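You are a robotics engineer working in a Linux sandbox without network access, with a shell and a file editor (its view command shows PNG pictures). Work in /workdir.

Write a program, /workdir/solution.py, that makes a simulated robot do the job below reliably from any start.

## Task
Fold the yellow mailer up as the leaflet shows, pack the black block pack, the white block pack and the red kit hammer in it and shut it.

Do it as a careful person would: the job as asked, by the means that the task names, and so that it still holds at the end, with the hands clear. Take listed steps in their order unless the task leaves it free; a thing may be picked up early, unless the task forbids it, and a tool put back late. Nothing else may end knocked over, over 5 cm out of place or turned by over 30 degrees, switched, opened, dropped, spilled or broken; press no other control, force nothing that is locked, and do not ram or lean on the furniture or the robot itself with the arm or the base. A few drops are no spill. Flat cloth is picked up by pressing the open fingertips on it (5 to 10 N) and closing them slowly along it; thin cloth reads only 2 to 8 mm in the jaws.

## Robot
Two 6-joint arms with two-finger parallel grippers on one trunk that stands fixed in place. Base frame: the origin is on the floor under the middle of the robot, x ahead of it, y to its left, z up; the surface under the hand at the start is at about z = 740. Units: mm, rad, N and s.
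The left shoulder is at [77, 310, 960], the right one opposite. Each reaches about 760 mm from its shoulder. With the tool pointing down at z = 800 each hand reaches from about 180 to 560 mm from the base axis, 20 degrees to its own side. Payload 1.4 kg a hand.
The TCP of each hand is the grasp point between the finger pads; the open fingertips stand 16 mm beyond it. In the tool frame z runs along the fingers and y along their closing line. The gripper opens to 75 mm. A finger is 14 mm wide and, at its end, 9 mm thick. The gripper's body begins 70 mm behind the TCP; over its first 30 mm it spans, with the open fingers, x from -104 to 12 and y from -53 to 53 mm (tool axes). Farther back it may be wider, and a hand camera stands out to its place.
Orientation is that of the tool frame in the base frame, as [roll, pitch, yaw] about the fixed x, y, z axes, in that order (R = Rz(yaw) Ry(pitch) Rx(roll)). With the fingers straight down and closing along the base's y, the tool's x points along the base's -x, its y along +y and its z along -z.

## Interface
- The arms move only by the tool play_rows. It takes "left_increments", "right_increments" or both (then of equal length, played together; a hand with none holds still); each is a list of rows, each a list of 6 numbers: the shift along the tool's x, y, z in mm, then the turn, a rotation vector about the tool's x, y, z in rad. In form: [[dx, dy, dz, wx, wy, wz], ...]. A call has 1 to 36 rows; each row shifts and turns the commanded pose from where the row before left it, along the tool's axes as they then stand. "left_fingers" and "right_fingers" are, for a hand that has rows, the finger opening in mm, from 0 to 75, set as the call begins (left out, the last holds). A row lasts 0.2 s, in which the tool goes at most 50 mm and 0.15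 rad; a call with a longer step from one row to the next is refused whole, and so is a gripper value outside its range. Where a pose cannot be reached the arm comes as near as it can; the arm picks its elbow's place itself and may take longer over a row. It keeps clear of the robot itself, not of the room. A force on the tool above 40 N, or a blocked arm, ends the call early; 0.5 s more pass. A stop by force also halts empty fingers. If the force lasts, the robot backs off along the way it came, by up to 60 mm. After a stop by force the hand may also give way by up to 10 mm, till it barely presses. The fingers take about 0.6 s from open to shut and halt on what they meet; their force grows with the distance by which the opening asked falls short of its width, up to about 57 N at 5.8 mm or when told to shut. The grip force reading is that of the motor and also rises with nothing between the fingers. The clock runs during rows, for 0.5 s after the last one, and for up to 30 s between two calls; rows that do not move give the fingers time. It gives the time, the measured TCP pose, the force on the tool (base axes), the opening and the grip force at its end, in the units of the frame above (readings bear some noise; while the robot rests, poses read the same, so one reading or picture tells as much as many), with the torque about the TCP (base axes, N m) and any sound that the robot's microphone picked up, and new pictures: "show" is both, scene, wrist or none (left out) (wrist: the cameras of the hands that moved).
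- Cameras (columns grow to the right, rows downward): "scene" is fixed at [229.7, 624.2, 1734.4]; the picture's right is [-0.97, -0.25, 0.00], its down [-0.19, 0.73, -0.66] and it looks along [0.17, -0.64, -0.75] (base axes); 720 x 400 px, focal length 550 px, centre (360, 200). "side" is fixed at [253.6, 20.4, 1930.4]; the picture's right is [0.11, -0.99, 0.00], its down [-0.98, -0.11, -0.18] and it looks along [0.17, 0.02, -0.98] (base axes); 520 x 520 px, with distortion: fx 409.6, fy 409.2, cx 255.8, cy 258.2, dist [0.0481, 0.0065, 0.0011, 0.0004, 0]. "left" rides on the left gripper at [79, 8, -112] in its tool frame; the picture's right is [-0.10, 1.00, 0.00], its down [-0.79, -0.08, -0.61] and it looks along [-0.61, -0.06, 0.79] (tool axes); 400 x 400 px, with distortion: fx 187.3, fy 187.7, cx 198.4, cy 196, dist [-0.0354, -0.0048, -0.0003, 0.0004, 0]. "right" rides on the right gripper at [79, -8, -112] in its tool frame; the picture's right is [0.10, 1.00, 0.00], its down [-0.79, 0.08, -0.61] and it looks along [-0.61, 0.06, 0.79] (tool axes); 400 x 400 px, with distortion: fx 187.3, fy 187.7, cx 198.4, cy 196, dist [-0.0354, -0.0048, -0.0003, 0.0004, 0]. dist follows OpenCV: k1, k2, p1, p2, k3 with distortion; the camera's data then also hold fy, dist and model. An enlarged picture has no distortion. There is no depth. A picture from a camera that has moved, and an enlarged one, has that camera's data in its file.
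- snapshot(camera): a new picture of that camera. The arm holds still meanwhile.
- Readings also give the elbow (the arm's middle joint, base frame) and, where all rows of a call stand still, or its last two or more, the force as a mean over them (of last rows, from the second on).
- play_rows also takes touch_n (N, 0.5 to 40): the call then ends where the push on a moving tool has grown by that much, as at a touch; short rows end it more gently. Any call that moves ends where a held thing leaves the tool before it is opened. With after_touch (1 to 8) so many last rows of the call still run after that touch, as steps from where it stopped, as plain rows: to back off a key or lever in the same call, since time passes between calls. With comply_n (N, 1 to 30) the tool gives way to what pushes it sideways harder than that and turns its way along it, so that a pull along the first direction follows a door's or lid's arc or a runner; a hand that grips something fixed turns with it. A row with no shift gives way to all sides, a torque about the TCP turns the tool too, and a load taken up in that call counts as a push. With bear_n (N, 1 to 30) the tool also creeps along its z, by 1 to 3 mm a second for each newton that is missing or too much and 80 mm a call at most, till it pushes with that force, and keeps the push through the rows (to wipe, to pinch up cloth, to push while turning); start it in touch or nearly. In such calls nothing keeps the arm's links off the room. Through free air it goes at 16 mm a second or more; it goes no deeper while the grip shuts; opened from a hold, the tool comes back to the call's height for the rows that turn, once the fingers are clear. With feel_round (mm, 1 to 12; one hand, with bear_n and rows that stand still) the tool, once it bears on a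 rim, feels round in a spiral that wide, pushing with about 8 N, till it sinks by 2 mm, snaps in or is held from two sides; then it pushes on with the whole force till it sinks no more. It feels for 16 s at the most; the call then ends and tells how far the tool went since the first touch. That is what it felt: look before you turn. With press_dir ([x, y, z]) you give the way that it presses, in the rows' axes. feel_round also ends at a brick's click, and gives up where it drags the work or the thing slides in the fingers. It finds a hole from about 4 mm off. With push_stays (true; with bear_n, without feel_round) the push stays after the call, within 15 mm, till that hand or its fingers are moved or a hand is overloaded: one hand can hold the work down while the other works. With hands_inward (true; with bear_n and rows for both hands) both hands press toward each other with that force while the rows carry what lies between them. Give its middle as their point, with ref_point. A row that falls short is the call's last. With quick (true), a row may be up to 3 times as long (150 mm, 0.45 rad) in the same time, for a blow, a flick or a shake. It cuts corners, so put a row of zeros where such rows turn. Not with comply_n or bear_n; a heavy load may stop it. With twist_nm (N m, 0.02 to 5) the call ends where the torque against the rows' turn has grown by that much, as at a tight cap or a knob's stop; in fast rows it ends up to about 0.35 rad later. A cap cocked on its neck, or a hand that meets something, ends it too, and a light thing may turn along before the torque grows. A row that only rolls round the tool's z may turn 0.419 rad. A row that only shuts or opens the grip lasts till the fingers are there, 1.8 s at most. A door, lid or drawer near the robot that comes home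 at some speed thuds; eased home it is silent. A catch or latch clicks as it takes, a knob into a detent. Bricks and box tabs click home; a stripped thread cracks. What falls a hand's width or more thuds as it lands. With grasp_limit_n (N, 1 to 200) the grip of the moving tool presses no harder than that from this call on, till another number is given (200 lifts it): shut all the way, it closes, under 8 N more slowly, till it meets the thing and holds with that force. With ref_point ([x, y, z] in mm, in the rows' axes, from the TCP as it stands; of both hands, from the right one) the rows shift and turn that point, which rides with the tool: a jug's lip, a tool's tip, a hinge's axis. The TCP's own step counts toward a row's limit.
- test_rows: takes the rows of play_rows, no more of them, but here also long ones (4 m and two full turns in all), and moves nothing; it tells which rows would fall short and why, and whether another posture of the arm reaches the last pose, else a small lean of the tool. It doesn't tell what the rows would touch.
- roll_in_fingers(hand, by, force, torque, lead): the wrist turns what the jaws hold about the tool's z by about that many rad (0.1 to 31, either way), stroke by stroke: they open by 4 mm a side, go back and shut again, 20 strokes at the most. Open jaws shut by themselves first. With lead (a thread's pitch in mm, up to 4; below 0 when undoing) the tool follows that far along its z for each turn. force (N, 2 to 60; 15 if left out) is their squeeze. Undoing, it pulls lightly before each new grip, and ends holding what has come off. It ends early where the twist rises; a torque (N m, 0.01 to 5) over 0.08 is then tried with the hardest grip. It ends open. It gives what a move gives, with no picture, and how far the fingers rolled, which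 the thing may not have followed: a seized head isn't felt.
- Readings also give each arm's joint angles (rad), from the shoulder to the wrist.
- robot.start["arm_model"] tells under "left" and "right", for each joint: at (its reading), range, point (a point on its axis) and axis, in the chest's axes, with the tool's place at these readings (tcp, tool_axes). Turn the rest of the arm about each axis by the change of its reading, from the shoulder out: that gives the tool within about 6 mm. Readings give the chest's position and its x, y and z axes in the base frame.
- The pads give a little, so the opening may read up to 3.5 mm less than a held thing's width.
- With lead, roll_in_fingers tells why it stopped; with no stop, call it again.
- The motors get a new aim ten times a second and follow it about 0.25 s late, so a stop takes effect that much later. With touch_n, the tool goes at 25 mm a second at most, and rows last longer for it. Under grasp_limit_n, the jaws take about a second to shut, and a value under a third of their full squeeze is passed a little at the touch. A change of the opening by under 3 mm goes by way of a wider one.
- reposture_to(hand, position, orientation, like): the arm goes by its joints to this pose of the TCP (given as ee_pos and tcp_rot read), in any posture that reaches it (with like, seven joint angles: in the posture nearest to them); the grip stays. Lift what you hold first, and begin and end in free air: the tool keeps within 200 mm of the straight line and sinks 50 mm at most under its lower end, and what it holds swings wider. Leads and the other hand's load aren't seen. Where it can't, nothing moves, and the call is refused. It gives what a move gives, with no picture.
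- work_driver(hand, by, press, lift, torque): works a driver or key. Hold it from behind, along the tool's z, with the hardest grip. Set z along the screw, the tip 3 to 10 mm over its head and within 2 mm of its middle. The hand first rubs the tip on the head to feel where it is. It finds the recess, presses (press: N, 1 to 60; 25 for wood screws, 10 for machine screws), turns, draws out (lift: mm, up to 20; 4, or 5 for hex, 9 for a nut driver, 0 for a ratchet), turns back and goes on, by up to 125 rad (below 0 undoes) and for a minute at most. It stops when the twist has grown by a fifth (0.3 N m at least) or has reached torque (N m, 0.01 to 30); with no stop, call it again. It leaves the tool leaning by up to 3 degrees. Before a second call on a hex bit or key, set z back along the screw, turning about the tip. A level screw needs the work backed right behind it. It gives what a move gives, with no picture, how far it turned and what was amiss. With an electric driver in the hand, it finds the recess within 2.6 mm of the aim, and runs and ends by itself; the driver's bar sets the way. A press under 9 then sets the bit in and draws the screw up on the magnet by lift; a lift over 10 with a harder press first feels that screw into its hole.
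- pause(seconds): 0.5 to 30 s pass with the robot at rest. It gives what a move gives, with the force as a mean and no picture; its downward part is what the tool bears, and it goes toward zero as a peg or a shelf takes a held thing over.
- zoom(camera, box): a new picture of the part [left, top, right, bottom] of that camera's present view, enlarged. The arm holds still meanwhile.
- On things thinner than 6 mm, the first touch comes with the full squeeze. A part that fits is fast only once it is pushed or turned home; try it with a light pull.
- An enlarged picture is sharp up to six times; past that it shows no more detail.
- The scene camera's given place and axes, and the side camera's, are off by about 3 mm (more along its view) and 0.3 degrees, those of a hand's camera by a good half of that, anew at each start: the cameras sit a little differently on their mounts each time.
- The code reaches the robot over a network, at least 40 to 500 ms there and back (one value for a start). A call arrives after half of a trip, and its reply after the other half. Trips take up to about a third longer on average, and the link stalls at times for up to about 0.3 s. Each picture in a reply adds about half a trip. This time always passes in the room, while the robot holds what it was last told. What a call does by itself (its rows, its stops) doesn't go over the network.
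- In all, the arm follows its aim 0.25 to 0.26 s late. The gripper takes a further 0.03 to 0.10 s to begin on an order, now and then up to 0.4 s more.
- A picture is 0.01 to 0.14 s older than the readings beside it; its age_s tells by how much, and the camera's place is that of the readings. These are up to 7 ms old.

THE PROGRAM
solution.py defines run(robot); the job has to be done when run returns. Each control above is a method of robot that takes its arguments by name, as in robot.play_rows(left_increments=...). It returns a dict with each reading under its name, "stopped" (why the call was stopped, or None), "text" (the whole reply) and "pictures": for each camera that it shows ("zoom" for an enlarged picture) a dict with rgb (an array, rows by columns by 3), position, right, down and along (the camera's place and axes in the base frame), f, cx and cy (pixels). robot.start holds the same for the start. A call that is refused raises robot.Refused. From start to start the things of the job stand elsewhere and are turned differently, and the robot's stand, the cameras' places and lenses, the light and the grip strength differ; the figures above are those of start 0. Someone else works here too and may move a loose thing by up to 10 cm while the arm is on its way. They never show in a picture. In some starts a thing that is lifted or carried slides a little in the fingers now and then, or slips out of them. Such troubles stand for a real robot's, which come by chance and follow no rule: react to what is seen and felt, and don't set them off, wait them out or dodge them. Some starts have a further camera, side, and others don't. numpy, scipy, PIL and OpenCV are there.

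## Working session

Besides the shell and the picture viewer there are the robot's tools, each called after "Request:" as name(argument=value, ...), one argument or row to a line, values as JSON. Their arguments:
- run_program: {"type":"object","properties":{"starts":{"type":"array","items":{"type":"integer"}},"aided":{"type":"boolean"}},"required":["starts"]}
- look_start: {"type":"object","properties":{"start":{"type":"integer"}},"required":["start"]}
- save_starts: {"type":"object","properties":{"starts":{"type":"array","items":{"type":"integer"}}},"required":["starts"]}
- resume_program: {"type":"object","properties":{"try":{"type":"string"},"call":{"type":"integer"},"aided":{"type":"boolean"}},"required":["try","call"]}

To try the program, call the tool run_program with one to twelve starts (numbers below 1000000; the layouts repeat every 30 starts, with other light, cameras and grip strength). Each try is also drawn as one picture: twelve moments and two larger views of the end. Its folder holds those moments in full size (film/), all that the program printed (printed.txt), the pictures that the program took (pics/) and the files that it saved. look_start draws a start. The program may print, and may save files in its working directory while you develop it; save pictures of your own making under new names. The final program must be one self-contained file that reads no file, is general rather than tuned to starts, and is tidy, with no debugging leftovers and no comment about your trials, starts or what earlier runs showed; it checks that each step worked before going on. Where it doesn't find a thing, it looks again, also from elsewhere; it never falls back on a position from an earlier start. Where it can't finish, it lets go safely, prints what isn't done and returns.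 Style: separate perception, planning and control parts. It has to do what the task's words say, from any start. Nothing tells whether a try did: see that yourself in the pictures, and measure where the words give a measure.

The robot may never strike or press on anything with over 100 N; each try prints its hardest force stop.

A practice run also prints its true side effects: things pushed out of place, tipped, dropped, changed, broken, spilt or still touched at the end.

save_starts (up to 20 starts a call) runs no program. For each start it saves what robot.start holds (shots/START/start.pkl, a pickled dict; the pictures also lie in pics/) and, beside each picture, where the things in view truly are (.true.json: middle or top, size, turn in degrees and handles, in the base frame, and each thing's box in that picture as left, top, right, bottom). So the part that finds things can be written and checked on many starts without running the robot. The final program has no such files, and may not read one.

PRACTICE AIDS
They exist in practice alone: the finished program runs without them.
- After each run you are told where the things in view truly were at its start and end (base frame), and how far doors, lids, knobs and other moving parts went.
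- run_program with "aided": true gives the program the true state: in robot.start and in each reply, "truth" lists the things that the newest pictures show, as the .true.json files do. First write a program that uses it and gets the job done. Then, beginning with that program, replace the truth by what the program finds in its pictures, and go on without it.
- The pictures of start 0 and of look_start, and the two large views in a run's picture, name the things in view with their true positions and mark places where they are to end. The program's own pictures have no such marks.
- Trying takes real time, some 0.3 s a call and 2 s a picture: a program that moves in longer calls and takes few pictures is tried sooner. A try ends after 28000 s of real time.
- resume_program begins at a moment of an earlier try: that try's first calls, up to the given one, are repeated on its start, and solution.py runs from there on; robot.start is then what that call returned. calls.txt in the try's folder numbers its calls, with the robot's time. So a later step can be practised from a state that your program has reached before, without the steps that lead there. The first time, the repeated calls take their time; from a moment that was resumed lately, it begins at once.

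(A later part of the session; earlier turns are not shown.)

```bash
cd /workdir/dev; cat p4_room.py
```

```text
# ---------------------------------------------------------------- planning: room for the arms

NO_LOAD, NO_BALLS = np.zeros(6), np.zeros((0, 4))
PAST_FINGERS = unit((-0.27, 0, 0.96))
MOST_BEND = 13
FINGER_COUNT, HAND_COUNT = 2 * len(FINGER_BALLS), len(hand_balls(0))
SHOULDERS = np.array([(65, y, z, 75) for y in (-300, 300) for z in (900, 930, 960, 990)])
PLATE_MIDDLE, PLATE_HALF = np.array([47, 0, 822]), np.array([123, 425, 43])


class Way:
    """A pose of the fingertips, the load that the hand puts on there, and the creases' angles then."""

    def __init__(self, pose, load=NO_LOAD, angles=None):
        self.pose, self.load, self.angles = pose, load, angles


class Step:
    """One stretch of a hand's work, in the mailer's frame.

    `fingers` is the opening asked for and `width` the one expected; `touch` names what the fingers may meet.
    After the step the opening has to lie within `holds`, and the hand within `slack` of its aim; then it waits for `hold` seconds."""

    def __init__(self, name, ways, fingers=None, width=None, grip=None, pace=10, touch=(), rows=1, hold=0, holds=None, slack=45):
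        self.name, self.ways, self.fingers, self.grip = name, ways, fingers, grip
        self.width = fingers if width is None else width
        self.pace, self.touch, self.rows, self.hold, self.holds, self.slack = pace, touch, rows, hold, holds, slack


def card_gap(balls, states, touch=()):
    """The least room (mm) between spheres in the mailer's frame and the card or the table, and what sets it.

    `balls` has one set of spheres for each of the card's `states`."""
    frames = [crease_frames(angles) for angles in states]
    gaps = {"table": balls[..., 2]}
    for name, panel in PANELS.items():
        poses = np.array([f[name] for f in frames])
        gaps[name] = panel.distance((balls[..., :3] - poses[:, None, :3, 3]) @ poses[:, :3, :3])
    allowance = 11 * (np.arange(balls.shape[1]) < FINGER_COUNT)
    return min(((d - balls[..., 3] + allowance * (name in touch)).min(), name) for name, d in gaps.items())


def body_gap(balls):
    """The least room (mm) between a hand's spheres and the robot's plate or shoulders."""
    outside = np.maximum(abs(balls[..., :3] - PLATE_MIDDLE) - PLATE_HALF, 0)
    return min((np.linalg.norm(outside, axis=-1) - balls[..., 3]).min() - 10, ball_gap(balls, SHOULDERS))


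def station(hand, swing, radius, height, tilt):
    """A pose in free air, with the arm swung toward the robot's middle and the fingers leaning outward."""
    out = SIGN[hand]
    return frame(rot_z(-out * swing) @ rot_y(-tilt) @ DOWN, (60 + radius * cos(swing), out * (300 - radius * sin(swing)), height))


class Room:
    """What one arm has to keep clear of: the card, the robot, the clutter, the other arm and the things to pack."""

    def __init__(self, errors, place, angles, clutter, arm=NO_BALLS, things=NO_BALLS):
        self.hand, self.errors, self.place, self.angles = errors.hand, errors, place, angles
        self.clutter, self.arm, self.things = clutter, arm, things

    def changed(self, **changes):
        room = copy(self)
        vars(room).update(changes)
        return room

    def gaps(self, balls, states, touch=()):
        gaps = [(body_gap(balls[:, :HAND_COUNT]), "the robot"),
                card_gap(moved_balls(inverse(self.place), balls), states, touch)]
        if self.clutter:
            gaps.append((self.clutter.gap(balls[:, FINGER_COUNT * ("clutter" in touch):]), "clutter"))
        if len(self.arm):
            gaps.append((ball_gap(balls, self.arm) - 15, "the other arm"))
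        if len(self.things):
            gaps.append((ball_gap(balls, self.things), "a thing"))
        return gaps

    def reach(self, poses, loads=NO_LOAD):
        """The room left to the arm's limits, both where it truly is and where it is told to be."""
        told = forward(self.hand, self.errors.motor_joints(poses, loads))
        return np.minimum(reach_margin(self.hand, poses), reach_margin(self.hand, told))

    def margins(self, steps):
        """For each step and each kind of limit, the room that is left: (mm or degrees, what limits, step)."""
        found, angles = [], self.angles
        for step in steps:
            states = []
            for way in step.ways:
                angles = way.angles or angles
                states.append(angles)
            poses = self.place @ np.array([way.pose for way in step.ways])
            loads = np.array([move_wrench(self.place, way.load) for way in step.ways])
            joints = solve_joints(self.hand, poses)[0]
            gaps = [(self.reach(poses, loads).min(), "reach"),
                    (2.5 * (MOST_BEND - abs(joint_bends(self.hand, joints, loads)).max()), "the arm's softness"),
                    *self.gaps(arm_balls(self.hand, joints, step.width), states, step.touch)]
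            found += [(room, what, step.name) for room, what in gaps]
        return found

    def score(self, steps):
        return soft_least([room for room, *_ in self.margins(steps)])

    def clearance(self, joints, opening, cargo=NO_BALLS):
        """The least room (mm) around the arm in any of these postures, with `cargo` riding on the hand."""
        balls = np.concatenate([arm_balls(self.hand, joints, opening), moved_balls(forward(self.hand, joints), cargo)], 1)
        return min(self.gaps(balls, [self.angles]))[0]

    def sliding(self, target, grip=None):
        """The room left to the card, and to the hand that holds it at `grip`, on the way to another place."""
        places = np.array([blend(self.place, target, share) for share in np.linspace(0.2, 1, 5)])
        card = edge_points(panel_poses(np.eye(4), self.angles))[::3]
        rooms = [self.clutter.gap(moved_balls(places, np.c_[card, np.zeros(len(card))]))]
        if grip is not None:
            rooms += [self.reach(places @ grip).min(), body_gap(moved_balls(places @ grip, hand_balls(0)))]
        return min(rooms)

    def way_out(self, pose, opening):
        """Poses on the clearest short way from between the card's panels."""
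        ways = [[shifted(pose, share * 65 * unit(up * UP - back * pose[:3, 2] + out * aside)) for share in (0.3, 0.6, 1)]
                for aside in [unit((pose - self.place)[:3, 3] * (1, 1, 0))]
                for up, back, out in ((0, 1, 0), (1, 0, 0), (1, 1, 0), (0, 1, 1), (0.2, 0, 1))]
        return max(ways, key=lambda way: min(self.reach(np.array(way)).min(), 15)
                   + sum(min(self.clearance(solve_joints(self.hand, pose[None])[0], opening), 10) for pose in way))

    def route(self, start, end, opening, cargo=NO_BALLS):
        """Stations on a short and clear way between two poses, with the joints going straight from one to the next."""
        def near(pose):
            return [pose, backed(pose, 50), *(shifted(pose, (x, 0, z)) for x, z in ((0, 50), (50, 60), (0, 110), (20, 180)))]

        high = [station(self.hand, swing, *rest) for swing in (0, 35, 65) for rest in ((250, 1010, 10), (330, 1090, 30), (380, 940, 25))]
        poses = np.array(near(start) + near(end) + high)
        joints, usable = solve_joints(self.hand, poses)[0], self.reach(poses) > 6
        usable[[0, 6]] = True

        def length(a, b):
            return abs((joints[a] - joints[b]) * (1, 1, 1, 0.6, 0.6, 0.4)).max()

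        @lru_cache(None)
        def room(a, b):
            return self.clearance(np.linspace(joints[a], joints[b], 3 + int(length(a, b) / 2.5)), opening, cargo)

        paths = {tuple(dict.fromkeys((0, a, b, c, 6))) for a in range(6) for b in (0, *range(12, len(poses))) for c in range(6, 12)}
        paths = sorted((path for path in paths if usable[list(path)].all() and path[-1] == 6),
                       key=lambda path: sum(length(a, b) + 3 for a, b in zip(path, path[1:])))
        for wanted in (22, 12, 5, -4):
            for path in paths:
                if all(room(a, b) > min(wanted, room(a, a) - 2, room(b, b) - 2) and min(room(b, b) - wanted, b != 6) >= 0
                       for a, b in zip(path, path[1:])):
                    return poses[list(path[1:])]
        return None


def viewpoints(room, mount, target, scatter, distances, count, steep=0.45):
    """Up to `count` free poses from which the hand's camera sees the surroundings of a point past its fingers."""
    random, tries = np.random.default_rng(0), 25 * count
    tilts = np.c_[random.uniform(0, 360, tries), 66 * random.random(tries) ** 0.7, random.uniform(0, 360, tries)]
    poses = np.tile(np.eye(4), (tries, 1, 1))
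    poses[:, :3, :3] = Rotation.from_euler("ZYZ", tilts, degrees=True).as_matrix() @ DOWN
    sight_line = mount[:3, 3] + np.outer(random.uniform(*distances, tries), PAST_FINGERS)
    poses[:, :3, 3] = target + random.uniform(-1, 1, (tries, 3)) * scatter - np.einsum("nij,nj->ni", poses[:, :3, :3], sight_line)
    ray = (poses @ mount)[:, :3, 3] - target
    poses = poses[ray[:, 2] > steep * np.linalg.norm(ray, axis=1)]
    free = (pose for pose in poses[room.reach(poses) > 12] if room.clearance(solve_joints(room.hand, pose[None])[0], 75) > 35)
    return list(islice(free, count))


def information(room, mount, pose):
    """What a picture from this pose would tell about the mailer's place and creases, and how many edge points it has."""
    camera, poses = pose @ mount, panel_poses(room.place, room.angles)
    contours = Contours(poses, camera[:3, 3])
    rays = apply(inverse(camera), contours.points)
    arms = np.vstack([arm_balls(room.hand, solve_joints(room.hand, pose)[0], 75), room.arm])
    shown = (abs(rays[:, :2]).max(1) < rays[:, 2]) & ~hidden_by(arms, camera, rays)
    slopes = edge_slopes(contours, hinge_twists(room.place, poses))
    weights = shown * np.where(contours.free, 1, 0.3) / (3 * (0.5 + (rays[:, 2] / 370) ** 2))
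    return slopes.T * weights @ slopes, shown.sum()


def telling_views(room, mount, start, variance, count):
    """The poses whose pictures, together, leave least doubt about the mailer."""
    top = edge_points(panel_poses(room.place, room.angles))[:, 2].max()
    target = (*room.place[:2, 3], 0.7 * TABLE + 0.3 * top)
    choices = [(pose, information(room, mount, pose)[0]) for pose in viewpoints(room, mount, target, (50, 70, 30), (230, 400), 45)]
    known, chosen = np.linalg.inv(variance), [start]
    enough = np.r_[0.3, 0.3, 0.3, 0.15, 0.15, 0.15, np.full(len(CREASES), 0.8)] ** 2

    def cost(choice):
        travel = abs(np.subtract(*solve_joints(room.hand, np.array([choice[0], chosen[-1]]))[0])).max()
        return np.log(np.diag(np.linalg.inv(known + choice[1])) + enough).sum() + travel / 150

    while choices and len(chosen) <= count:
        pose, gained = min(choices, key=cost)
        choices = [choice for choice in choices if gap(choice[0] @ mount, pose @ mount)[0] > 100]
        known = known + gained
        chosen.append(pose)
    return chosen[1:]


def overhead_view(room, mount, start, target):
    """A pose, not far from the present one, from which the camera looks down on a point as steeply as it can."""
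    def cost(pose):
        travel = abs(np.subtract(*solve_joints(room.hand, np.array([pose, start]))[0])).max()
        return travel / 1500 - unit((pose @ mount)[:3, 3] - target)[2]

    for steep in (0.93, 0.8, 0.62):
        poses = viewpoints(room, mount, target, (15, 15, 0), (210, 300), 50, steep)
        if poses:
            return min(poses, key=cost)
    return None


def varied_views(room, mount, count):
    """Poses that see the flat blank from postures as unlike as can be, in an order that makes short moves."""
    poses = [pose for pose in viewpoints(room, mount, apply(room.place, (40, 0, 0)), (110, 140, 0), (210, 390), 110)
             if information(room, mount, pose)[1] > 75]
    joints = solve_joints(room.hand, np.array(poses))[0]
    apart = cdist(*[joints * (1, 1, 1, 1, 1, 0.5)] * 2)
    chosen = [apart.sum(1).argmin()]
    while len(chosen) < min(count, len(poses)):
        chosen.append(apart[chosen].min(0).argmax())
    order = [chosen.pop(0)]
    while chosen:
        order.append(chosen.pop(apart[order[-1], chosen].argmin()))
    return [poses[index] for index in order]


def swept(hand, place, steps):
    """Spheres that cover all the room that an arm takes in these steps."""
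    parts = []
    for step in steps:
        poses = place @ np.array([way.pose for way in step.ways[::-3]])
        parts.append(arm_balls(hand, solve_joints(hand, poses)[0], step.width).reshape(-1, 4))
    return np.vstack(parts)


def staying(steps, work):
    """These steps, and a last one in which the hand stays where it is while another's work moves the card."""
    states = [way.angles for step in work for way in step.ways if way.angles][::-2]
    last = steps[-1]
    return steps + [Step("stay", [Way(last.ways[-1].pose, angles=a) for a in states], None, last.width, touch=last.touch)]


def climb(score, seed, best, strides, enough, rounds):
    """Raise a score by changing one value at a time, by no more than four of its strides in all."""
    values, strides, most = seed, np.array(strides, float), 4.01 * np.array(strides)
    for _ in range(rounds):
        for _ in range(6):
            before = best
            for change in np.diag(strides)[strides > 0]:
                for sign in (1, -1):
                    while best < enough:
                        tried = tuple(values + sign * change)
                        result = score(*tried) if (abs(np.subtract(tried, seed)) <= most).all() else -np.inf
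                        if result <= best + 0.01:
                            break
                        best, values = result, tried
            if best < before + 0.1:
                break
        strides /= 2
    return best, values


def search(score, seeds, strides, enough, rounds=4):
    """Values near one of the seeds, the most promising first, that score enough, or else as much as can be found."""
    found = []
    for first, seed in sorted(((score(*seed), tuple(seed)) for seed in seeds), reverse=True)[:3]:
        found.append(climb(score, seed, first, strides, enough, rounds))
        if max(found)[0] > enough - 4:
            break
    return max(found)[::-1]


def soft_least(values, width=2.0):
    """A little under the least of the values; it rises when any of the lowest does."""
    values = np.array(values)
    return values.min() - width * np.log(np.exp((values.min() - values) / width).sum())
```

```bash
cd /workdir/dev; cat p5_moves.py
```

```text
# ---------------------------------------------------------------- planning: the moves that fold card

SETTING = 12
ON_CARD = (0.5, 6.5)
BACK_EAR = "left back ear"
LID_REACH = TUCK_REACH = 42


def pressing(force, point):
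    return wrench((0, 0, -force), point)


def jaws(panel, reach, along, lean, side, camera):
    """Fingertips at `reach` from a crease and `along` it, lying in a plane that stands `lean` degrees off `panel`.

    The fingers point at the crease, slanted by `side` toward its +y; `camera` is the sign of the camera's y."""
    return panel @ frame(rot_y(-lean), (reach, along, 0)) @ frame(rot_z(-side) @ pointing((-1, 0, 0), (0, camera, 0)))


def span(angles, name, along, side, camera, lean, hold=0, press=14, play=5):
    """Lift a flap off the table: one fingertip pins the card behind the crease, the other takes the flap's edge."""
    crease = crease_frames(angles)[name]
    outward = crease[:3, 0]
    edge = PANELS[name].length + play
    opening = min(75, edge - 1)
    start = jaws(crease, edge - opening / 2, along, 88, side, camera)
    heel = apply(crease, (edge - opening - 9 + play / 2, along, 1.6))
    middle = start[:3, 3]
    touch = ("table", *PANELS)

    def turned(degrees):
        return hinge(heel, crease[:3, 1], -degrees) @ start

    up = dict(angles, **{name: lean})
    swing = [Way(turned(a), pressing(press, heel), dict(angles, **{name: a})) for a in np.linspace(4, lean, 12)]
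    free = shifted(turned(lean), 5 * (UP - outward))
    return [
        Step("over", [Way(shifted(start, z * UP), angles=angles) for z in (60, 11)], opening, touch=touch),
        Step("press", [Way(start), Way(start, pressing(press, middle))], opening, pace=3, touch=touch),
        Step("close", [Way(start, pressing(press, middle))], 0, 70, grip=15, touch=touch, rows=9, holds=(edge - 24, 80)),
        Step("span", swing, None, 70, touch=touch, hold=hold),
        Step("open", [Way(turned(lean), pressing(2, heel), up), Way(free)], 75, touch=touch),
        Step("away", [Way(shifted(turned(0.7 * lean), 60 * UP), angles=dict(angles, **{name: set_angle(lean)}))], 75,
             pace=20, touch=touch),
    ]


def seize(angles, name, to, depth, along, side, camera, grips=(200,), press=0, least=26):
    """Pinch a raised flap with jaws that stand at the angle `to`; as they shut, the flap rises to that angle."""
    crease = crease_frames(dict(angles, **{name: 0}))[name]
    length = PANELS[name].length
    rest = angles[name]
    touch = ("table", name, PANELS[name].parent)

    def width(angle):
        return depth * np.tan(np.radians(to - angle)) + CARD

    def pose(angle, offset):
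        edge = crease @ frame(origin=(length * cos(angle), 0, length * sin(angle)))
        return jaws(edge @ frame(rot_y(-to), rot_y(-to) @ (0, 0, offset - CARD / 2)), -depth, along, 0, side, camera)

    opening = min(75, max(least, width(rest) + 14))
    start = pose(rest, width(rest) / 2)
    load = pressing(press, apply(crease, (0, along, 0)))
    steps = [Step("over", [Way(backed(start, depth + d), angles=angles) for d in (20, 4)], opening, touch=touch),
             Step("down", [Way(start)], opening, pace=5, touch=touch),
             Step("close", [Way(start, load)], 0, width(rest), grip=12, touch=touch, rows=5)]
    marks = np.linspace(rest, to, len(grips) + 1)
    for grip, low, high in zip(grips, marks, marks[1:]):
        ways = [Way(pose(a, width(a) / 2), load, dict(angles, **{name: a})) for a in np.linspace(low, high, 6)]
        steps.append(Step("squeeze", ways, 0, width(high), grip=grip, touch=touch))
    steps[-1].holds = (0.5, 12)
    return steps


def swing(name, course, reach, along, side, camera, loads, touch=()):
    """Carry a pinched panel through a course of crease angles."""
    ways = [Way(jaws(crease_frames(angles)[name], reach, along, 0, side, camera), load, angles)
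            for angles, load in zip(course, loads)]
    return Step("swing", ways, None, 3, touch=(name, *touch), holds=(0.5, 12))


def let_go(way, opening, distance=55, touch=()):
    return [Step("let go", [Way(way.pose, angles=way.angles)], opening, touch=touch, rows=2),
            Step("away", [Way(backed(way.pose, distance))], opening, pace=15, touch=touch)]


def course(angles, names, marks, stride=6):
    """Crease angles from mark to mark, in small strides."""
    marks = np.array(marks, float).reshape(len(marks), -1)
    rows = [marks[0]]
    for a, b in zip(marks, marks[1:]):
        rows += list(np.linspace(a, b, int(np.ceil(abs(b - a).max() / stride)) + 1)[1:])
    return [dict(angles, **dict(zip(names, row))) for row in rows]


def holding(angles, kept, names):
    """The moments that hold these creases at their angles."""
    frames = crease_frames(angles)
    return wrench(moment=sum(-frames[n][:3, 1] * crease_moment(n, angles[n], kept.get(n, 0)) for n in names))


def swing_back_wall(marks, angles, side, kept=0, stride=6):
    """Carry the back wall by its pinched left ear past marks of the wall's and the ear's angles."""
    def load(state):
        press = np.interp(crease_moment("back", state["back"], kept), (0, 270, 400, 440), (1, 2, 6, 9))
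        return holding(state, {"back": kept}, ("back",)) + wrench((-0.2 * press, 0, -press), (66.5, 106, 0))

    states = course(angles, ("back", BACK_EAR), marks, stride)
    return swing(BACK_EAR, states, 40, -50, side, 1, [load(state) for state in states])


def seize_back_wall(angles, side):
    """The steps that pinch the back wall's left ear, and the wall's and the ear's angles then."""
    to = max(angles[BACK_EAR] + 3, np.interp(angles["back"], (0, 30), (52, 35)))
    return seize(angles, BACK_EAR, to, PANELS[BACK_EAR].length - 40, -50, side, 1), (angles["back"], to)


def lift_back_wall(angles, side):
    """Bend the back wall up a little, which takes the lid off the table and makes the blank shorter."""
    steps, start = seize_back_wall(angles, side)
    if angles["back"] > 24:
        return steps
    return steps + [swing_back_wall([start, (35, 35), (78, 28)], angles, side),
                    swing_back_wall([(78, 28), (38, 38)], angles, side, kept=36)]


def raise_back_wall(angles, side):
    """Swing the back wall far over by its left ear, so that it springs back to nearly upright."""
    steps, start = seize_back_wall(angles, side)
    marks = [(30, 35), (60, 15), (90, 0), (115, -15), (135, -32), (148, -45)]
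    further = swing_back_wall([(148, -45), (154, -45)], angles, side, stride=2)
    for way in further.ways:
        way.load = pressing(3, (66.5, 106, 0))
    return steps + [swing_back_wall([start] + [mark for mark in marks if mark[0] > start[0] + 12], angles, side), further,
                    Step("ease", further.ways[::-1], None, 3, pace=6, touch=further.touch),
                    swing_back_wall([(142, -40), (120, -22), (92, -8)], angles, side, kept=86, stride=10)]


def lean_on_wall(angles, rotation, along=-45, force=18, reach=56):
    """Press on the back wall while the other hand holds it folded over, and let go of it again."""
    def way(back, push):
        state = dict(angles, back=back, lid=min(0, 1.8 * (150 - back)))
        panel = crease_frames(state)["back"]
        load = wrench(push * np.array([-sin(11), 0, -cos(11)]), apply(panel, (reach, along, 0)))
        return Way(fingertip_on(panel, reach, along, rotation), load, state)

    start, touch = way(138, 0).pose, ("back", "lid")
    lean = [way(back, push) for back, push in zip(np.linspace(142, 158, 5), np.linspace(8, force, 5))]
    return [Step("over", [Way(backed(start, d), angles=dict(angles, back=140)) for d in (60, 12)], 0, touch=touch),
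            Step("touch", [way(140, 5), lean[0]], 0, pace=4, touch=touch),
            Step("lean", lean[1:], 0, pace=4, touch=touch, hold=SETTING),
            Step("off", [way(150, 8), way(142, 2), Way(start), Way(backed(start, 70))], 0, pace=6, touch=touch)]


def raise_front_wall(angles, along, side, camera, to=88, depth=24):
    """Swing the front wall far over, so that it springs back to nearly upright."""
    over = course(angles, ("front",), [to, 152])
    back = course(angles, ("front",), [152, 88], 10)[1:]
    reach = PANELS["front"].length - depth

    def load(state, kept):
        press = np.interp(crease_moment("front", state["front"], kept), (0, 270, 440), (1, 4, 9))
        return holding(state, {"front": kept}, ("front",)) + pressing(press, (-66.5, -along, 0))

    grips = (20, 32, 200) if to - angles["front"] > 50 else (200,)
    there, home = (swing("front", part, reach, along, side, camera, [load(state, kept) for state in part])
                   for part, kept in ((over, 0), (back, 86)))
    there.hold = SETTING
    return seize(angles, "front", to, depth, along, side, camera, grips) + [there, home]


def stand_up(angles, name, along, side, camera, press, depth=17):
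    """Pinch a flap that stands a little off the table and fold it past upright; it ends held at its ease."""
    states = course(angles, (name,), [68, 102]) + course(angles, (name,), [102, 60], 14)[1:]
    foot = apply(crease_frames(angles)[name], (0, along, 0))
    loads = [holding(state, {name: 0 if i < 7 else 50}, (name,)) + pressing(press, foot) for i, state in enumerate(states)]
    return seize(angles, name, 68, depth, along, side, camera, (24, 200), press=press) + [
        swing(name, states, PANELS[name].length - depth, along, side, camera, loads)]


def pinch(angles, name, reach, along, side, camera, opening=36):
    """Take hold of a panel that stands free."""
    pose = jaws(crease_frames(angles)[name], reach, along, 0, side, camera)
    return [Step("over", [Way(backed(pose, 70), angles=angles), Way(backed(pose, 35))], opening),
            Step("down", [Way(pose)], opening, pace=7, touch=(name,)),
            Step("close", [Way(pose)], 0, 3, grip=200, touch=(name,), rows=6, holds=ON_CARD)]


def hold_front_wall(angles, hand, to, side=32):
    """Pinch the front wall near one end and set it upright, so that the hand can hold and carry the box."""
    states, s = course(angles, ("front",), [angles["front"], to + 0.01]), SIGN[hand]
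    grip = (47, -58 * s, side * s, -s)
    return pinch(angles, "front", *grip) + [swing("front", states, *grip, [NO_LOAD] * len(states))]


def drag(shift, rotation, force=9):
    """Slide the flat blank over the table under the shut fingertips."""
    start, touch = frame(rotation, (0, 0, 3)), ("table", *PANELS)
    end = shifted(start, shift + min(0.3 * np.linalg.norm(shift), 18) * unit(shift))

    def way(pose, press, pull=0):
        return Way(pose, wrench(pull * unit(shift) - press * UP, pose[:3, 3]))

    return [Step("over", [Way(shifted(start, z * UP)) for z in (60, 10)], 0, touch=touch),
            Step("press", [Way(start), way(start, force)], 0, pace=3, touch=touch),
            Step("drag", [way(pose, force, 0.4 * force) for pose in (start, end)], 0, pace=8, touch=touch),
            Step("off", [way(end, force / 2), Way(end), Way(shifted(end, 50 * UP))], 0, touch=touch)]


def fingertip_on(panel, reach, along, rotation, middle=0, half=8):
    """The pose in which a fingertip, turned so, touches a panel's underside at this point.

    The tip lies within `half` of `middle` on the closing line: by default it is that of the shut fingers."""
    normal = panel[:3, 2]
    support = abs(normal @ rotation) @ (7, half, 0)
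    return frame(rotation, apply(panel, (reach, along, -CARD / 2)) - support * normal - middle * rotation[:, 1])


def leaning(toward, tilt, roll):
    """A hand that leans by `tilt` toward a heading; with no roll its camera is on the upper side."""
    return rot_z(toward) @ rot_y(tilt) @ DOWN @ rot_z(roll)


def push_way(state, name, reach, along, rotation, moments=None, middle=0, half=8):
    """A fingertip on a panel's underside that puts these moments on creases, as far as its friction lets it."""
    frames = crease_frames(state)
    panel = frames[name]
    pose = fingertip_on(panel, reach, along, rotation, middle, half)
    if not moments:
        return Way(pose, angles=state)
    point = apply(panel, (reach, along, 0))
    normal, slide = moments[name] / reach * panel[:3, 2], np.zeros(3)
    for other, moment in moments.items():
        if other != name:
            lever = np.cross(point - frames[other][:3, 3], frames[other][:3, 1])
            flat = lever - lever @ panel[:3, 2] * panel[:3, 2]
            slide += flat * (moment - lever @ normal) / (flat @ flat + 100)
    slide *= min(1, 0.65 * np.linalg.norm(normal) / (np.linalg.norm(slide) + 1e-9))
    return Way(pose, wrench(normal + slide, point), state)


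def between(first, last, share):
    return leaning(*(first + np.subtract(last, first) * np.clip(share, 0, 1)))


def push_round(angles, name, first, last, most, reach, along, hold=0):
    """Push an ear or a wing round with the shut fingers, and ease off as it springs back."""
    kept, rest = (0.654 if hold else 0.557) * most - 7, angles.get(name, 0)
    along = np.copysign(along, PANELS[name].corners[:, 1].mean())

    def way(angle, kept=None):
        moments = None if kept is None else {name: crease_moment(name, angle, kept)}
        if moments:
            moments[PANELS[name].parent] = 25
        return push_way(dict(angles, **{name: angle}), name, reach, along, between(first, last, angle / most), moments)

    start, end = way(rest - 17).pose, way(kept - 17).pose
    there = Step("push", [way(a, rest) for a in np.linspace(rest, most, 18)], 0, touch=(name,))
    there.hold = hold
    beside = shifted(start, 26 * crease_frames(angles)[name][:3, 0])
    return [Step("over", [Way(backed(beside, 60), angles=angles), Way(backed(beside, 30)), Way(beside), Way(start)], 0), there,
            Step("back", [way(a, kept) for a in np.linspace(most, kept, 6)], 0, touch=(name,)),
            Step("away", [Way(end), Way(backed(end, 70))], 0, pace=15, touch=(name,))]


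def crease_tuck(angles, along, side, camera, most, lid, to=28, depth=38):
    """Pinch the tuck and bend it over, leaning the lid back meanwhile."""
    reach = PANELS["tuck"].length - depth
    over = course(angles, ("tuck", "lid"), [(to, angles.get("lid", 0)), (most, lid)])
    kept = set_angle(most) + 8
    back = course(angles, ("tuck", "lid"), [(most, lid), (kept, 0)], 10)[1:]

    def load(state, kept):
        frames = crease_frames(state)
        push = (crease_moment("lid", state["lid"]) - crease_moment("tuck", state["tuck"], kept)) / PANELS["lid"].length
        return holding(state, {"tuck": kept}, ("tuck",)) + wrench(push * frames["lid"][:3, 2], frames["tuck"][:3, 3])

    there, home = (swing("tuck", part, reach, along, side, camera, [load(state, k) for state in part], ("lid",))
                   for part, k in ((over, 0), (back, kept)))
    there.hold = SETTING
    return (seize(angles, "tuck", to, depth, along, side, camera, least=60) + [there, home]
            + let_go(home.ways[-1], 40, depth + 15, ("tuck",)))


def fold_wing(angles, side, lean, pitch, along, most=126, reach=44, opening=66):
    """Push a wing of the lid round with one finger, then squeeze it flat against the lid, so that it stays upright.

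    The lid gives way at first, and must be back up when the wing nears the rim."""
    s, name = SIDES[side], f"{side} wing"
    rest, lid = angles.get(name, 0), angles.get("lid", 0)
    touch = (name, "lid")

    def way(angle, pushing=True):
        give = np.interp(angle - rest, (0, 15, 45, 80, 105), (6, 24, 20, 4, 0)) if pushing and rest < 30 else 0
        rotation = rot_y(-pitch * np.clip(1 - angle / 110, 0, 1)) @ rot_x(-s * lean) @ DOWN @ rot_z(90 * s)
        state = dict(angles, lid=lid + give, **{name: angle})
        moments = {name: crease_moment(name, angle, rest), "lid": 5 * give} if pushing else None
        way = push_way(state, name, reach, -s * along, rotation, moments, -np.sign(rotation[0, 1]) * (opening / 2 + 4), 4)
        way.angles = dict(state, lid=lid + give / 2)
        return way

    start, there = way(rest - 17, False).pose, [way(a) for a in np.linspace(rest, most, 20)]
    beside = shifted(start, 26 * crease_frames(angles)[name][:3, 0])
    end = there[-1].pose
    shut = shifted(end, (crease_frames(angles)["lid"][0, 3] - 3 - end[0, 3], 0, 0))
    free = shifted(end, (0, s * 45, 0))
    return [Step("over", [Way(backed(beside, 40), angles=angles), Way(backed(beside, 20)), Way(beside), Way(start)], opening),
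            Step("push", there, opening, touch=touch),
            Step("squeeze", [Way(shut, angles=dict(angles, **{name: 175}))], 0, 6, grip=200, pace=6, touch=touch, rows=7),
            Step("open", [Way(end, angles=there[-1].angles)], opening, pace=6, touch=touch),
            Step("away", [Way(free, angles=dict(angles, **{name: 95})), Way(backed(free, 30))], opening, touch=touch)]


def tipping(side):
    """The turn that lifts one side's flap off the table."""
    return hinge((0, -SIDES[side] * 108, 0), (SIDES[side], 0, 0), 11)


def roll_wall(angles, side, flat_tilt, tilt, along, low=50):
    """Push a side flap up and over the ears from below, then straddle it and squeeze its tabs into their slots."""
    s = SIDES[side]
    names = [f"{side} {part}" for part in ("outer", "top", "inner")]
    touch = (*names, f"{side} front ear", f"{side} back ear")

    def way(outer, top, inner, lean, opening, pushing=1.0):
        state = dict(angles, **dict(zip(names, (outer, top, inner))))
        frames = crease_frames(state)
        panel = frames[names[2]]
        rotation = rot_x(-s * lean) @ rot_y(-np.interp(outer, (15, 70), (flat_tilt, tilt))) @ DOWN
        reach = np.interp(outer + top + inner, (30, 70, 200, 270), (55, 52, 52, 45))
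        point = apply(panel, (reach, -s * along, 0))
        arms = [np.cross(point - frames[n][:3, 3], (s, 0, 0))[1:] for n in names[::2]]
        moments = -np.interp(outer, (0, 80, 90), (50, 170, 290)), -np.interp(top, (0, 14), (0, 140))
        force = np.r_[0, np.linalg.lstsq(np.array(arms), moments, rcond=0.2)[0]]
        pose = fingertip_on(panel, reach, -s * along, rotation, -s * (opening / 2 + 4), 4)
        return Way(pose, wrench(pushing * force, point), state)

    def stretch(name, first, last, count, **options):
        return Step(name, [way(*row) for row in np.linspace(first, last, count + 1)[1:]], last[4], touch=touch, slack=20, **options)

    marks = [(20, 5, 4, low, 0, 1), (54, 7, 7, 23, 0, 1), (71, 7, 7, 23, 75, 1), (90, 12, 12, 23, 75, 1),
             (90, 45, 14, 23, 75, 1), (90, 78, 14, 23, 75, 1), (90, 86, 44, 10, 75, 1),
             (90, 88, 60, 4, 50, 0.6), (90, 90, 74, 0, 27, 0.3), (90, 90, 90, 0, 8, 0)]
    under = way(*marks[0]).pose
    under = shifted(under, (0, 0, 36 - under[2, 3]))
    squeeze = stretch("squeeze", marks[-2], marks[-1], 3, grip=200, rows=9)
    squeeze.fingers = 0
    end = squeeze.ways[-1].pose
    high = shifted(end, 16 * UP)
    return [
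        Step("over", [Way(shifted(under, (0, s * 48, z)), angles=angles) for z in (40, 0)], 0),
        Step("under", [Way(under)], 0, touch=touch),
        *(stretch("roll", a, b, 1 + (a[4] == b[4]) * int(sum(b[:3]) - sum(a[:3])) // 7) for a, b in zip(marks, marks[1:-1])), squeeze,
        Step("again", [Way(end), Way(high)], 14, touch=touch, rows=3),
        Step("grip", [Way(high)], 0, 8, grip=12, touch=touch, rows=6),
        Step("seat", [Way(high, pressing(11, end[:3, 3])), Way(end, pressing(22, end[:3, 3]))], None, 8, pace=4, touch=touch),
        Step("ease", [Way(end)], None, 8, touch=touch),
        Step("let go", [Way(end)], 36, touch=touch, rows=2),
        Step("away", [Way(backed(end, d)) for d in (40, 80)], 36, pace=15, touch=touch)]


def press_on(angles, point, rotation, opening, force, touch=("table", *PANELS)):
    """Set the fingertips down on a point and press."""
    pose = frame(rotation, np.add(point, (0, 0, abs(rotation[2]) @ (7, opening / 2 + 8, 0))))
    return [Step("over", [Way(shifted(pose, z * UP), angles=angles) for z in (60, 12)], opening, touch=touch),
            Step("press", [Way(pose), Way(pose, pressing(force, point))], opening, pace=3, touch=touch)]


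def closing_forces(state, rest):
    """The forces on the tuck and on the lid that hold both at their angles and leave the box where it is."""
    frames = crease_frames(state)
    push = (crease_moment("tuck", state["tuck"], rest) + 40) / TUCK_REACH
    missing = 125 + 2.6 * state["lid"] - push * (TUCK_REACH + PANELS["lid"].length * cos(state["tuck"]))
    on_tuck, on_lid = push * frames["tuck"][:3, 2], max(3, missing / LID_REACH) * frames["lid"][:3, 2]
    drag = np.clip((on_tuck + on_lid)[0], 0, 0.3 * np.linalg.norm(on_lid))
    return on_tuck, on_lid + drag * frames["lid"][:3, 0]


def tuck_course(angles, most=114):
    """The lid's and the tuck's angles while the tuck is folded under, and while it goes in."""
    names = ("lid", "tuck")
    return (course(angles, names, [(44, angles["tuck"] + 24), (48, 95), (50, most)], 5),
            course(angles, names, [(50, most), (68, most)], 3)[1:])


def push_tuck(angles, first, last, along):
    """Bring the lid down by its tuck, fold the tuck under with the shut fingers and lead it in behind the front wall."""
    lid, rest = angles["lid"], angles["tuck"]

    def way(state, force=(0, 0, 0)):
        rotation = between(first, last, (state["tuck"] + state["lid"] - 50) / 120)
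        pose = fingertip_on(crease_frames(state)["tuck"], TUCK_REACH, along, rotation)
        return Way(pose, wrench(force, pose[:3, 3]), state)

    fold, enter = tuck_course(angles)
    lower = course(angles, ("lid", "tuck"), [(lid, rest), (lid + 8, rest + 14), (44, rest + 24)], 5)
    start, end = way(dict(angles, tuck=rest - 20)).pose, way(dict(enter[-1], tuck=100)).pose
    down = [way(state, -UP * np.interp(state["lid"] - lid, (0, 10, 20, 32), (0, 1.6, 2.3, 3.4))) for state in lower]
    return [Step("over", [Way(shifted(start, 35 * UP), angles=angles), Way(start)], 0),
            Step("lower", down, 0, touch=("tuck",)),
            Step("fold", [way(state, closing_forces(state, rest)[0]) for state in fold], 0, touch=("tuck",)),
            Step("enter", [way(state, closing_forces(state, rest)[0]) for state in enter], 0, touch=("tuck", "front")),
            Step("away", [Way(backed(shifted(end, (-x, 0, 4)), d), angles=dict(enter[-1], tuck=103))
                          for x, d in ((0, 0), (10, 15), (10, 60))], 0, touch=("tuck",))]


def steady_lid(angles, rotation, along):
    """Hold the box by its lid, and lower the lid, while the other hand works on the tuck."""
    def way(state, force=None):
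        pose = fingertip_on(crease_frames(state)["lid"], LID_REACH, along, rotation)
        return Way(pose, wrench(closing_forces(state, angles["tuck"])[1] if force is None else force, pose[:3, 3]), state)

    fold, enter = tuck_course(angles)
    start = way(fold[0], (0, 0, 0))
    normal = crease_frames(fold[0])["lid"][:3, 2]
    return [Step("over", [Way(shifted(start.pose, -d * normal), angles=fold[0]) for d in (50, 10)], 0, touch=("lid",)),
            Step("press", [start, way(fold[0], (-0.7, 0, -2.5))], 0, pace=3, touch=("lid",)),
            Step("fold", [way(state) for state in fold], 0, touch=("lid",)),
            Step("enter", [way(state) for state in enter], 0, touch=("lid",)),
            Step("away", [way(enter[-1], (-1.5, 0, -9))] * 3, 0, touch=("lid",))]


def press_lid(angles, rotation, along, reach=112, force=8):
    """Press the lid shut and keep it down until its crease has set."""
    def way(lid, push):
        state = dict(angles, lid=lid, tuck=np.interp(lid, (62, 90), (106, 90)))
        panel = crease_frames(state)["lid"]
        return Way(fingertip_on(panel, reach, along, rotation), pressing(push, apply(panel, (reach, along, 0))), state)

    start, end = way(angles["lid"] - 8, 0).pose, way(90, 0).pose
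    down = Step("shut", [way(lid, 4) for lid in np.linspace(angles["lid"], 90, 8)] + [way(90, force)], 0, pace=6, touch=("lid", "tuck"))
    down.hold = SETTING
    return [Step("over", [Way(shifted(start, 40 * UP), angles=angles), Way(start)], 0), down,
            Step("away", [Way(end), Way(shifted(end, 70 * UP))], 0, pace=6, touch=("lid", "tuck"))]


def right_back_wall(angles, side, rotation, reach=34, along=60):
    """Nudge the back wall upright by a wing of the lid, so that its ears no longer prop up the side wall's rim."""
    name = f"{side} wing"

    def way(back, bend):
        state = dict(angles, back=back, lid=angles.get("lid", 0) + bend, **{name: angles.get(name, 0) + bend})
        return push_way(state, name, reach, -SIDES[side] * along, rotation, {name: 3 * max(bend, 0)})

    start = way(76, -4).pose
    beside = shifted(start, (0, SIDES[side] * 40, 0))
    return [Step("over", [Way(backed(beside, 30), angles=dict(angles, back=80)), Way(beside), Way(start)], 0),
            Step("nudge", [way(82, 0), way(88, 4), way(88, 14), way(88, 0)], 0, pace=6, touch=(name,)),
            Step("away", [Way(start), Way(beside), Way(backed(beside, 30))], 0, pace=15, touch=(name,))]


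def press_rim(angles, side, tilt, along, force=20):
    """Press a double wall down by its rim, so that its tabs click home."""
    point = (along, SIDES[side] * 101, 75)
    touch = [f"{side} {part}" for part in ("outer", "top", "inner", "front ear", "back ear")]
    steps = press_on(angles, point, rot_y(-tilt) @ DOWN, 0, force, touch)
    steps[0].ways[0].pose = backed(steps[0].ways[1].pose, 25)
    on = steps[1].ways[0].pose
    return steps + [Step("off", [Way(on), Way(backed(on, 35))], 0, pace=6, touch=touch)]


# ---------------------------------------------------------------- planning: the moves that pack

def grip_on(item, pitch, flip, lean=0):
    """The fingertips' pose in an item's frame when they hold it low down, leaning by `pitch` along it."""
    rotation = rot_x(lean) @ rot_z(180 * flip) @ rot_y(-pitch) @ DOWN
    lowest = abs(rotation[2]) @ (7, item.width / 2 + 8, 0)
    return frame(rotation, (item.grip_at + 6 * rotation[0, 2], 0, lowest + 1))


def item_balls(item, pose):
    """Spheres along an item's outline."""
    return moved_balls(pose, np.c_[item.outline + (0, 0, 11), np.full(len(item.outline), 2)])


def pick_up(item, pose, pitch, flip, lean):
    """Lift an item; the fingertips are set down lightly on what it lies on."""
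    grip, opening = pose @ grip_on(item, pitch, flip, lean), min(75, item.width + 24)
    touch, holds = ("table", "floor", "clutter"), (item.width - 6, item.width + 5)
    low = Way(grip, pressing(2, grip[:3, 3]))
    return [Step("over", [Way(shifted(grip, 60 * UP))], opening, touch=touch),
            Step("down", [Way(shifted(grip, 25 * UP)), Way(grip), low], opening, pace=6, touch=touch, slack=13),
            Step("close", [low], 0, item.width, grip=35, touch=touch, rows=7, holds=holds),
            Step("lift", [Way(shifted(grip, z * UP)) for z in (0, 15, 60)], None, item.width, touch=touch, holds=holds)]


def put_down(item, grip):
    """Lower an item into the box until the fingertips are at `grip`, and let it go."""
    opening, touch, holds = max(26, item.width + 8), ("table", "floor"), (item.width - 6, item.width + 5)
    high = shifted(grip, (102 - grip[2, 3]) * UP)
    return [Step("over", [Way(high)], None, item.width, touch=touch, holds=holds),
            Step("down", [Way(blend(grip, high, share)) for share in (0.7, 0.4, 0.15)] + [Way(grip, pressing(1, grip[:3, 3]))],
                 None, item.width, pace=7, touch=touch, slack=25),
            Step("open", [Way(grip)], opening, touch=touch, rows=3),
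            Step("away", [Way(blend(grip, high, share)) for share in (0.3, 1)], opening, touch=touch)]


def pull_nearer(item, pose, way_round, tilt, roll, distance):
    """Hook two fingers behind an item that lies too far off, and pull it across its length."""
    toward = np.array([0, way_round, 0])
    behind = item.width / 2 + 15 + 14 * np.tan(np.radians(tilt))
    start = pose @ frame(leaning(90 * way_round, tilt, roll), (item.grip_at, -way_round * behind, 4 + 7 * sin(tilt)))
    end, touch = shifted(start, (distance + 8) * pose[:3, :3] @ toward), ("table", "clutter")
    clear = shifted(end, -10 * pose[:3, :3] @ toward)
    return [Step("over", [Way(shifted(start, 50 * UP))], 40, touch=touch),
            Step("down", [Way(start)], 40, pace=6, touch=touch),
            Step("pull", [Way(blend(start, end, share)) for share in (0.3, 0.6, 1)], 40, pace=6, touch=touch),
            Step("away", [Way(clear), Way(shifted(clear, 50 * UP))], 40, touch=touch)]
```

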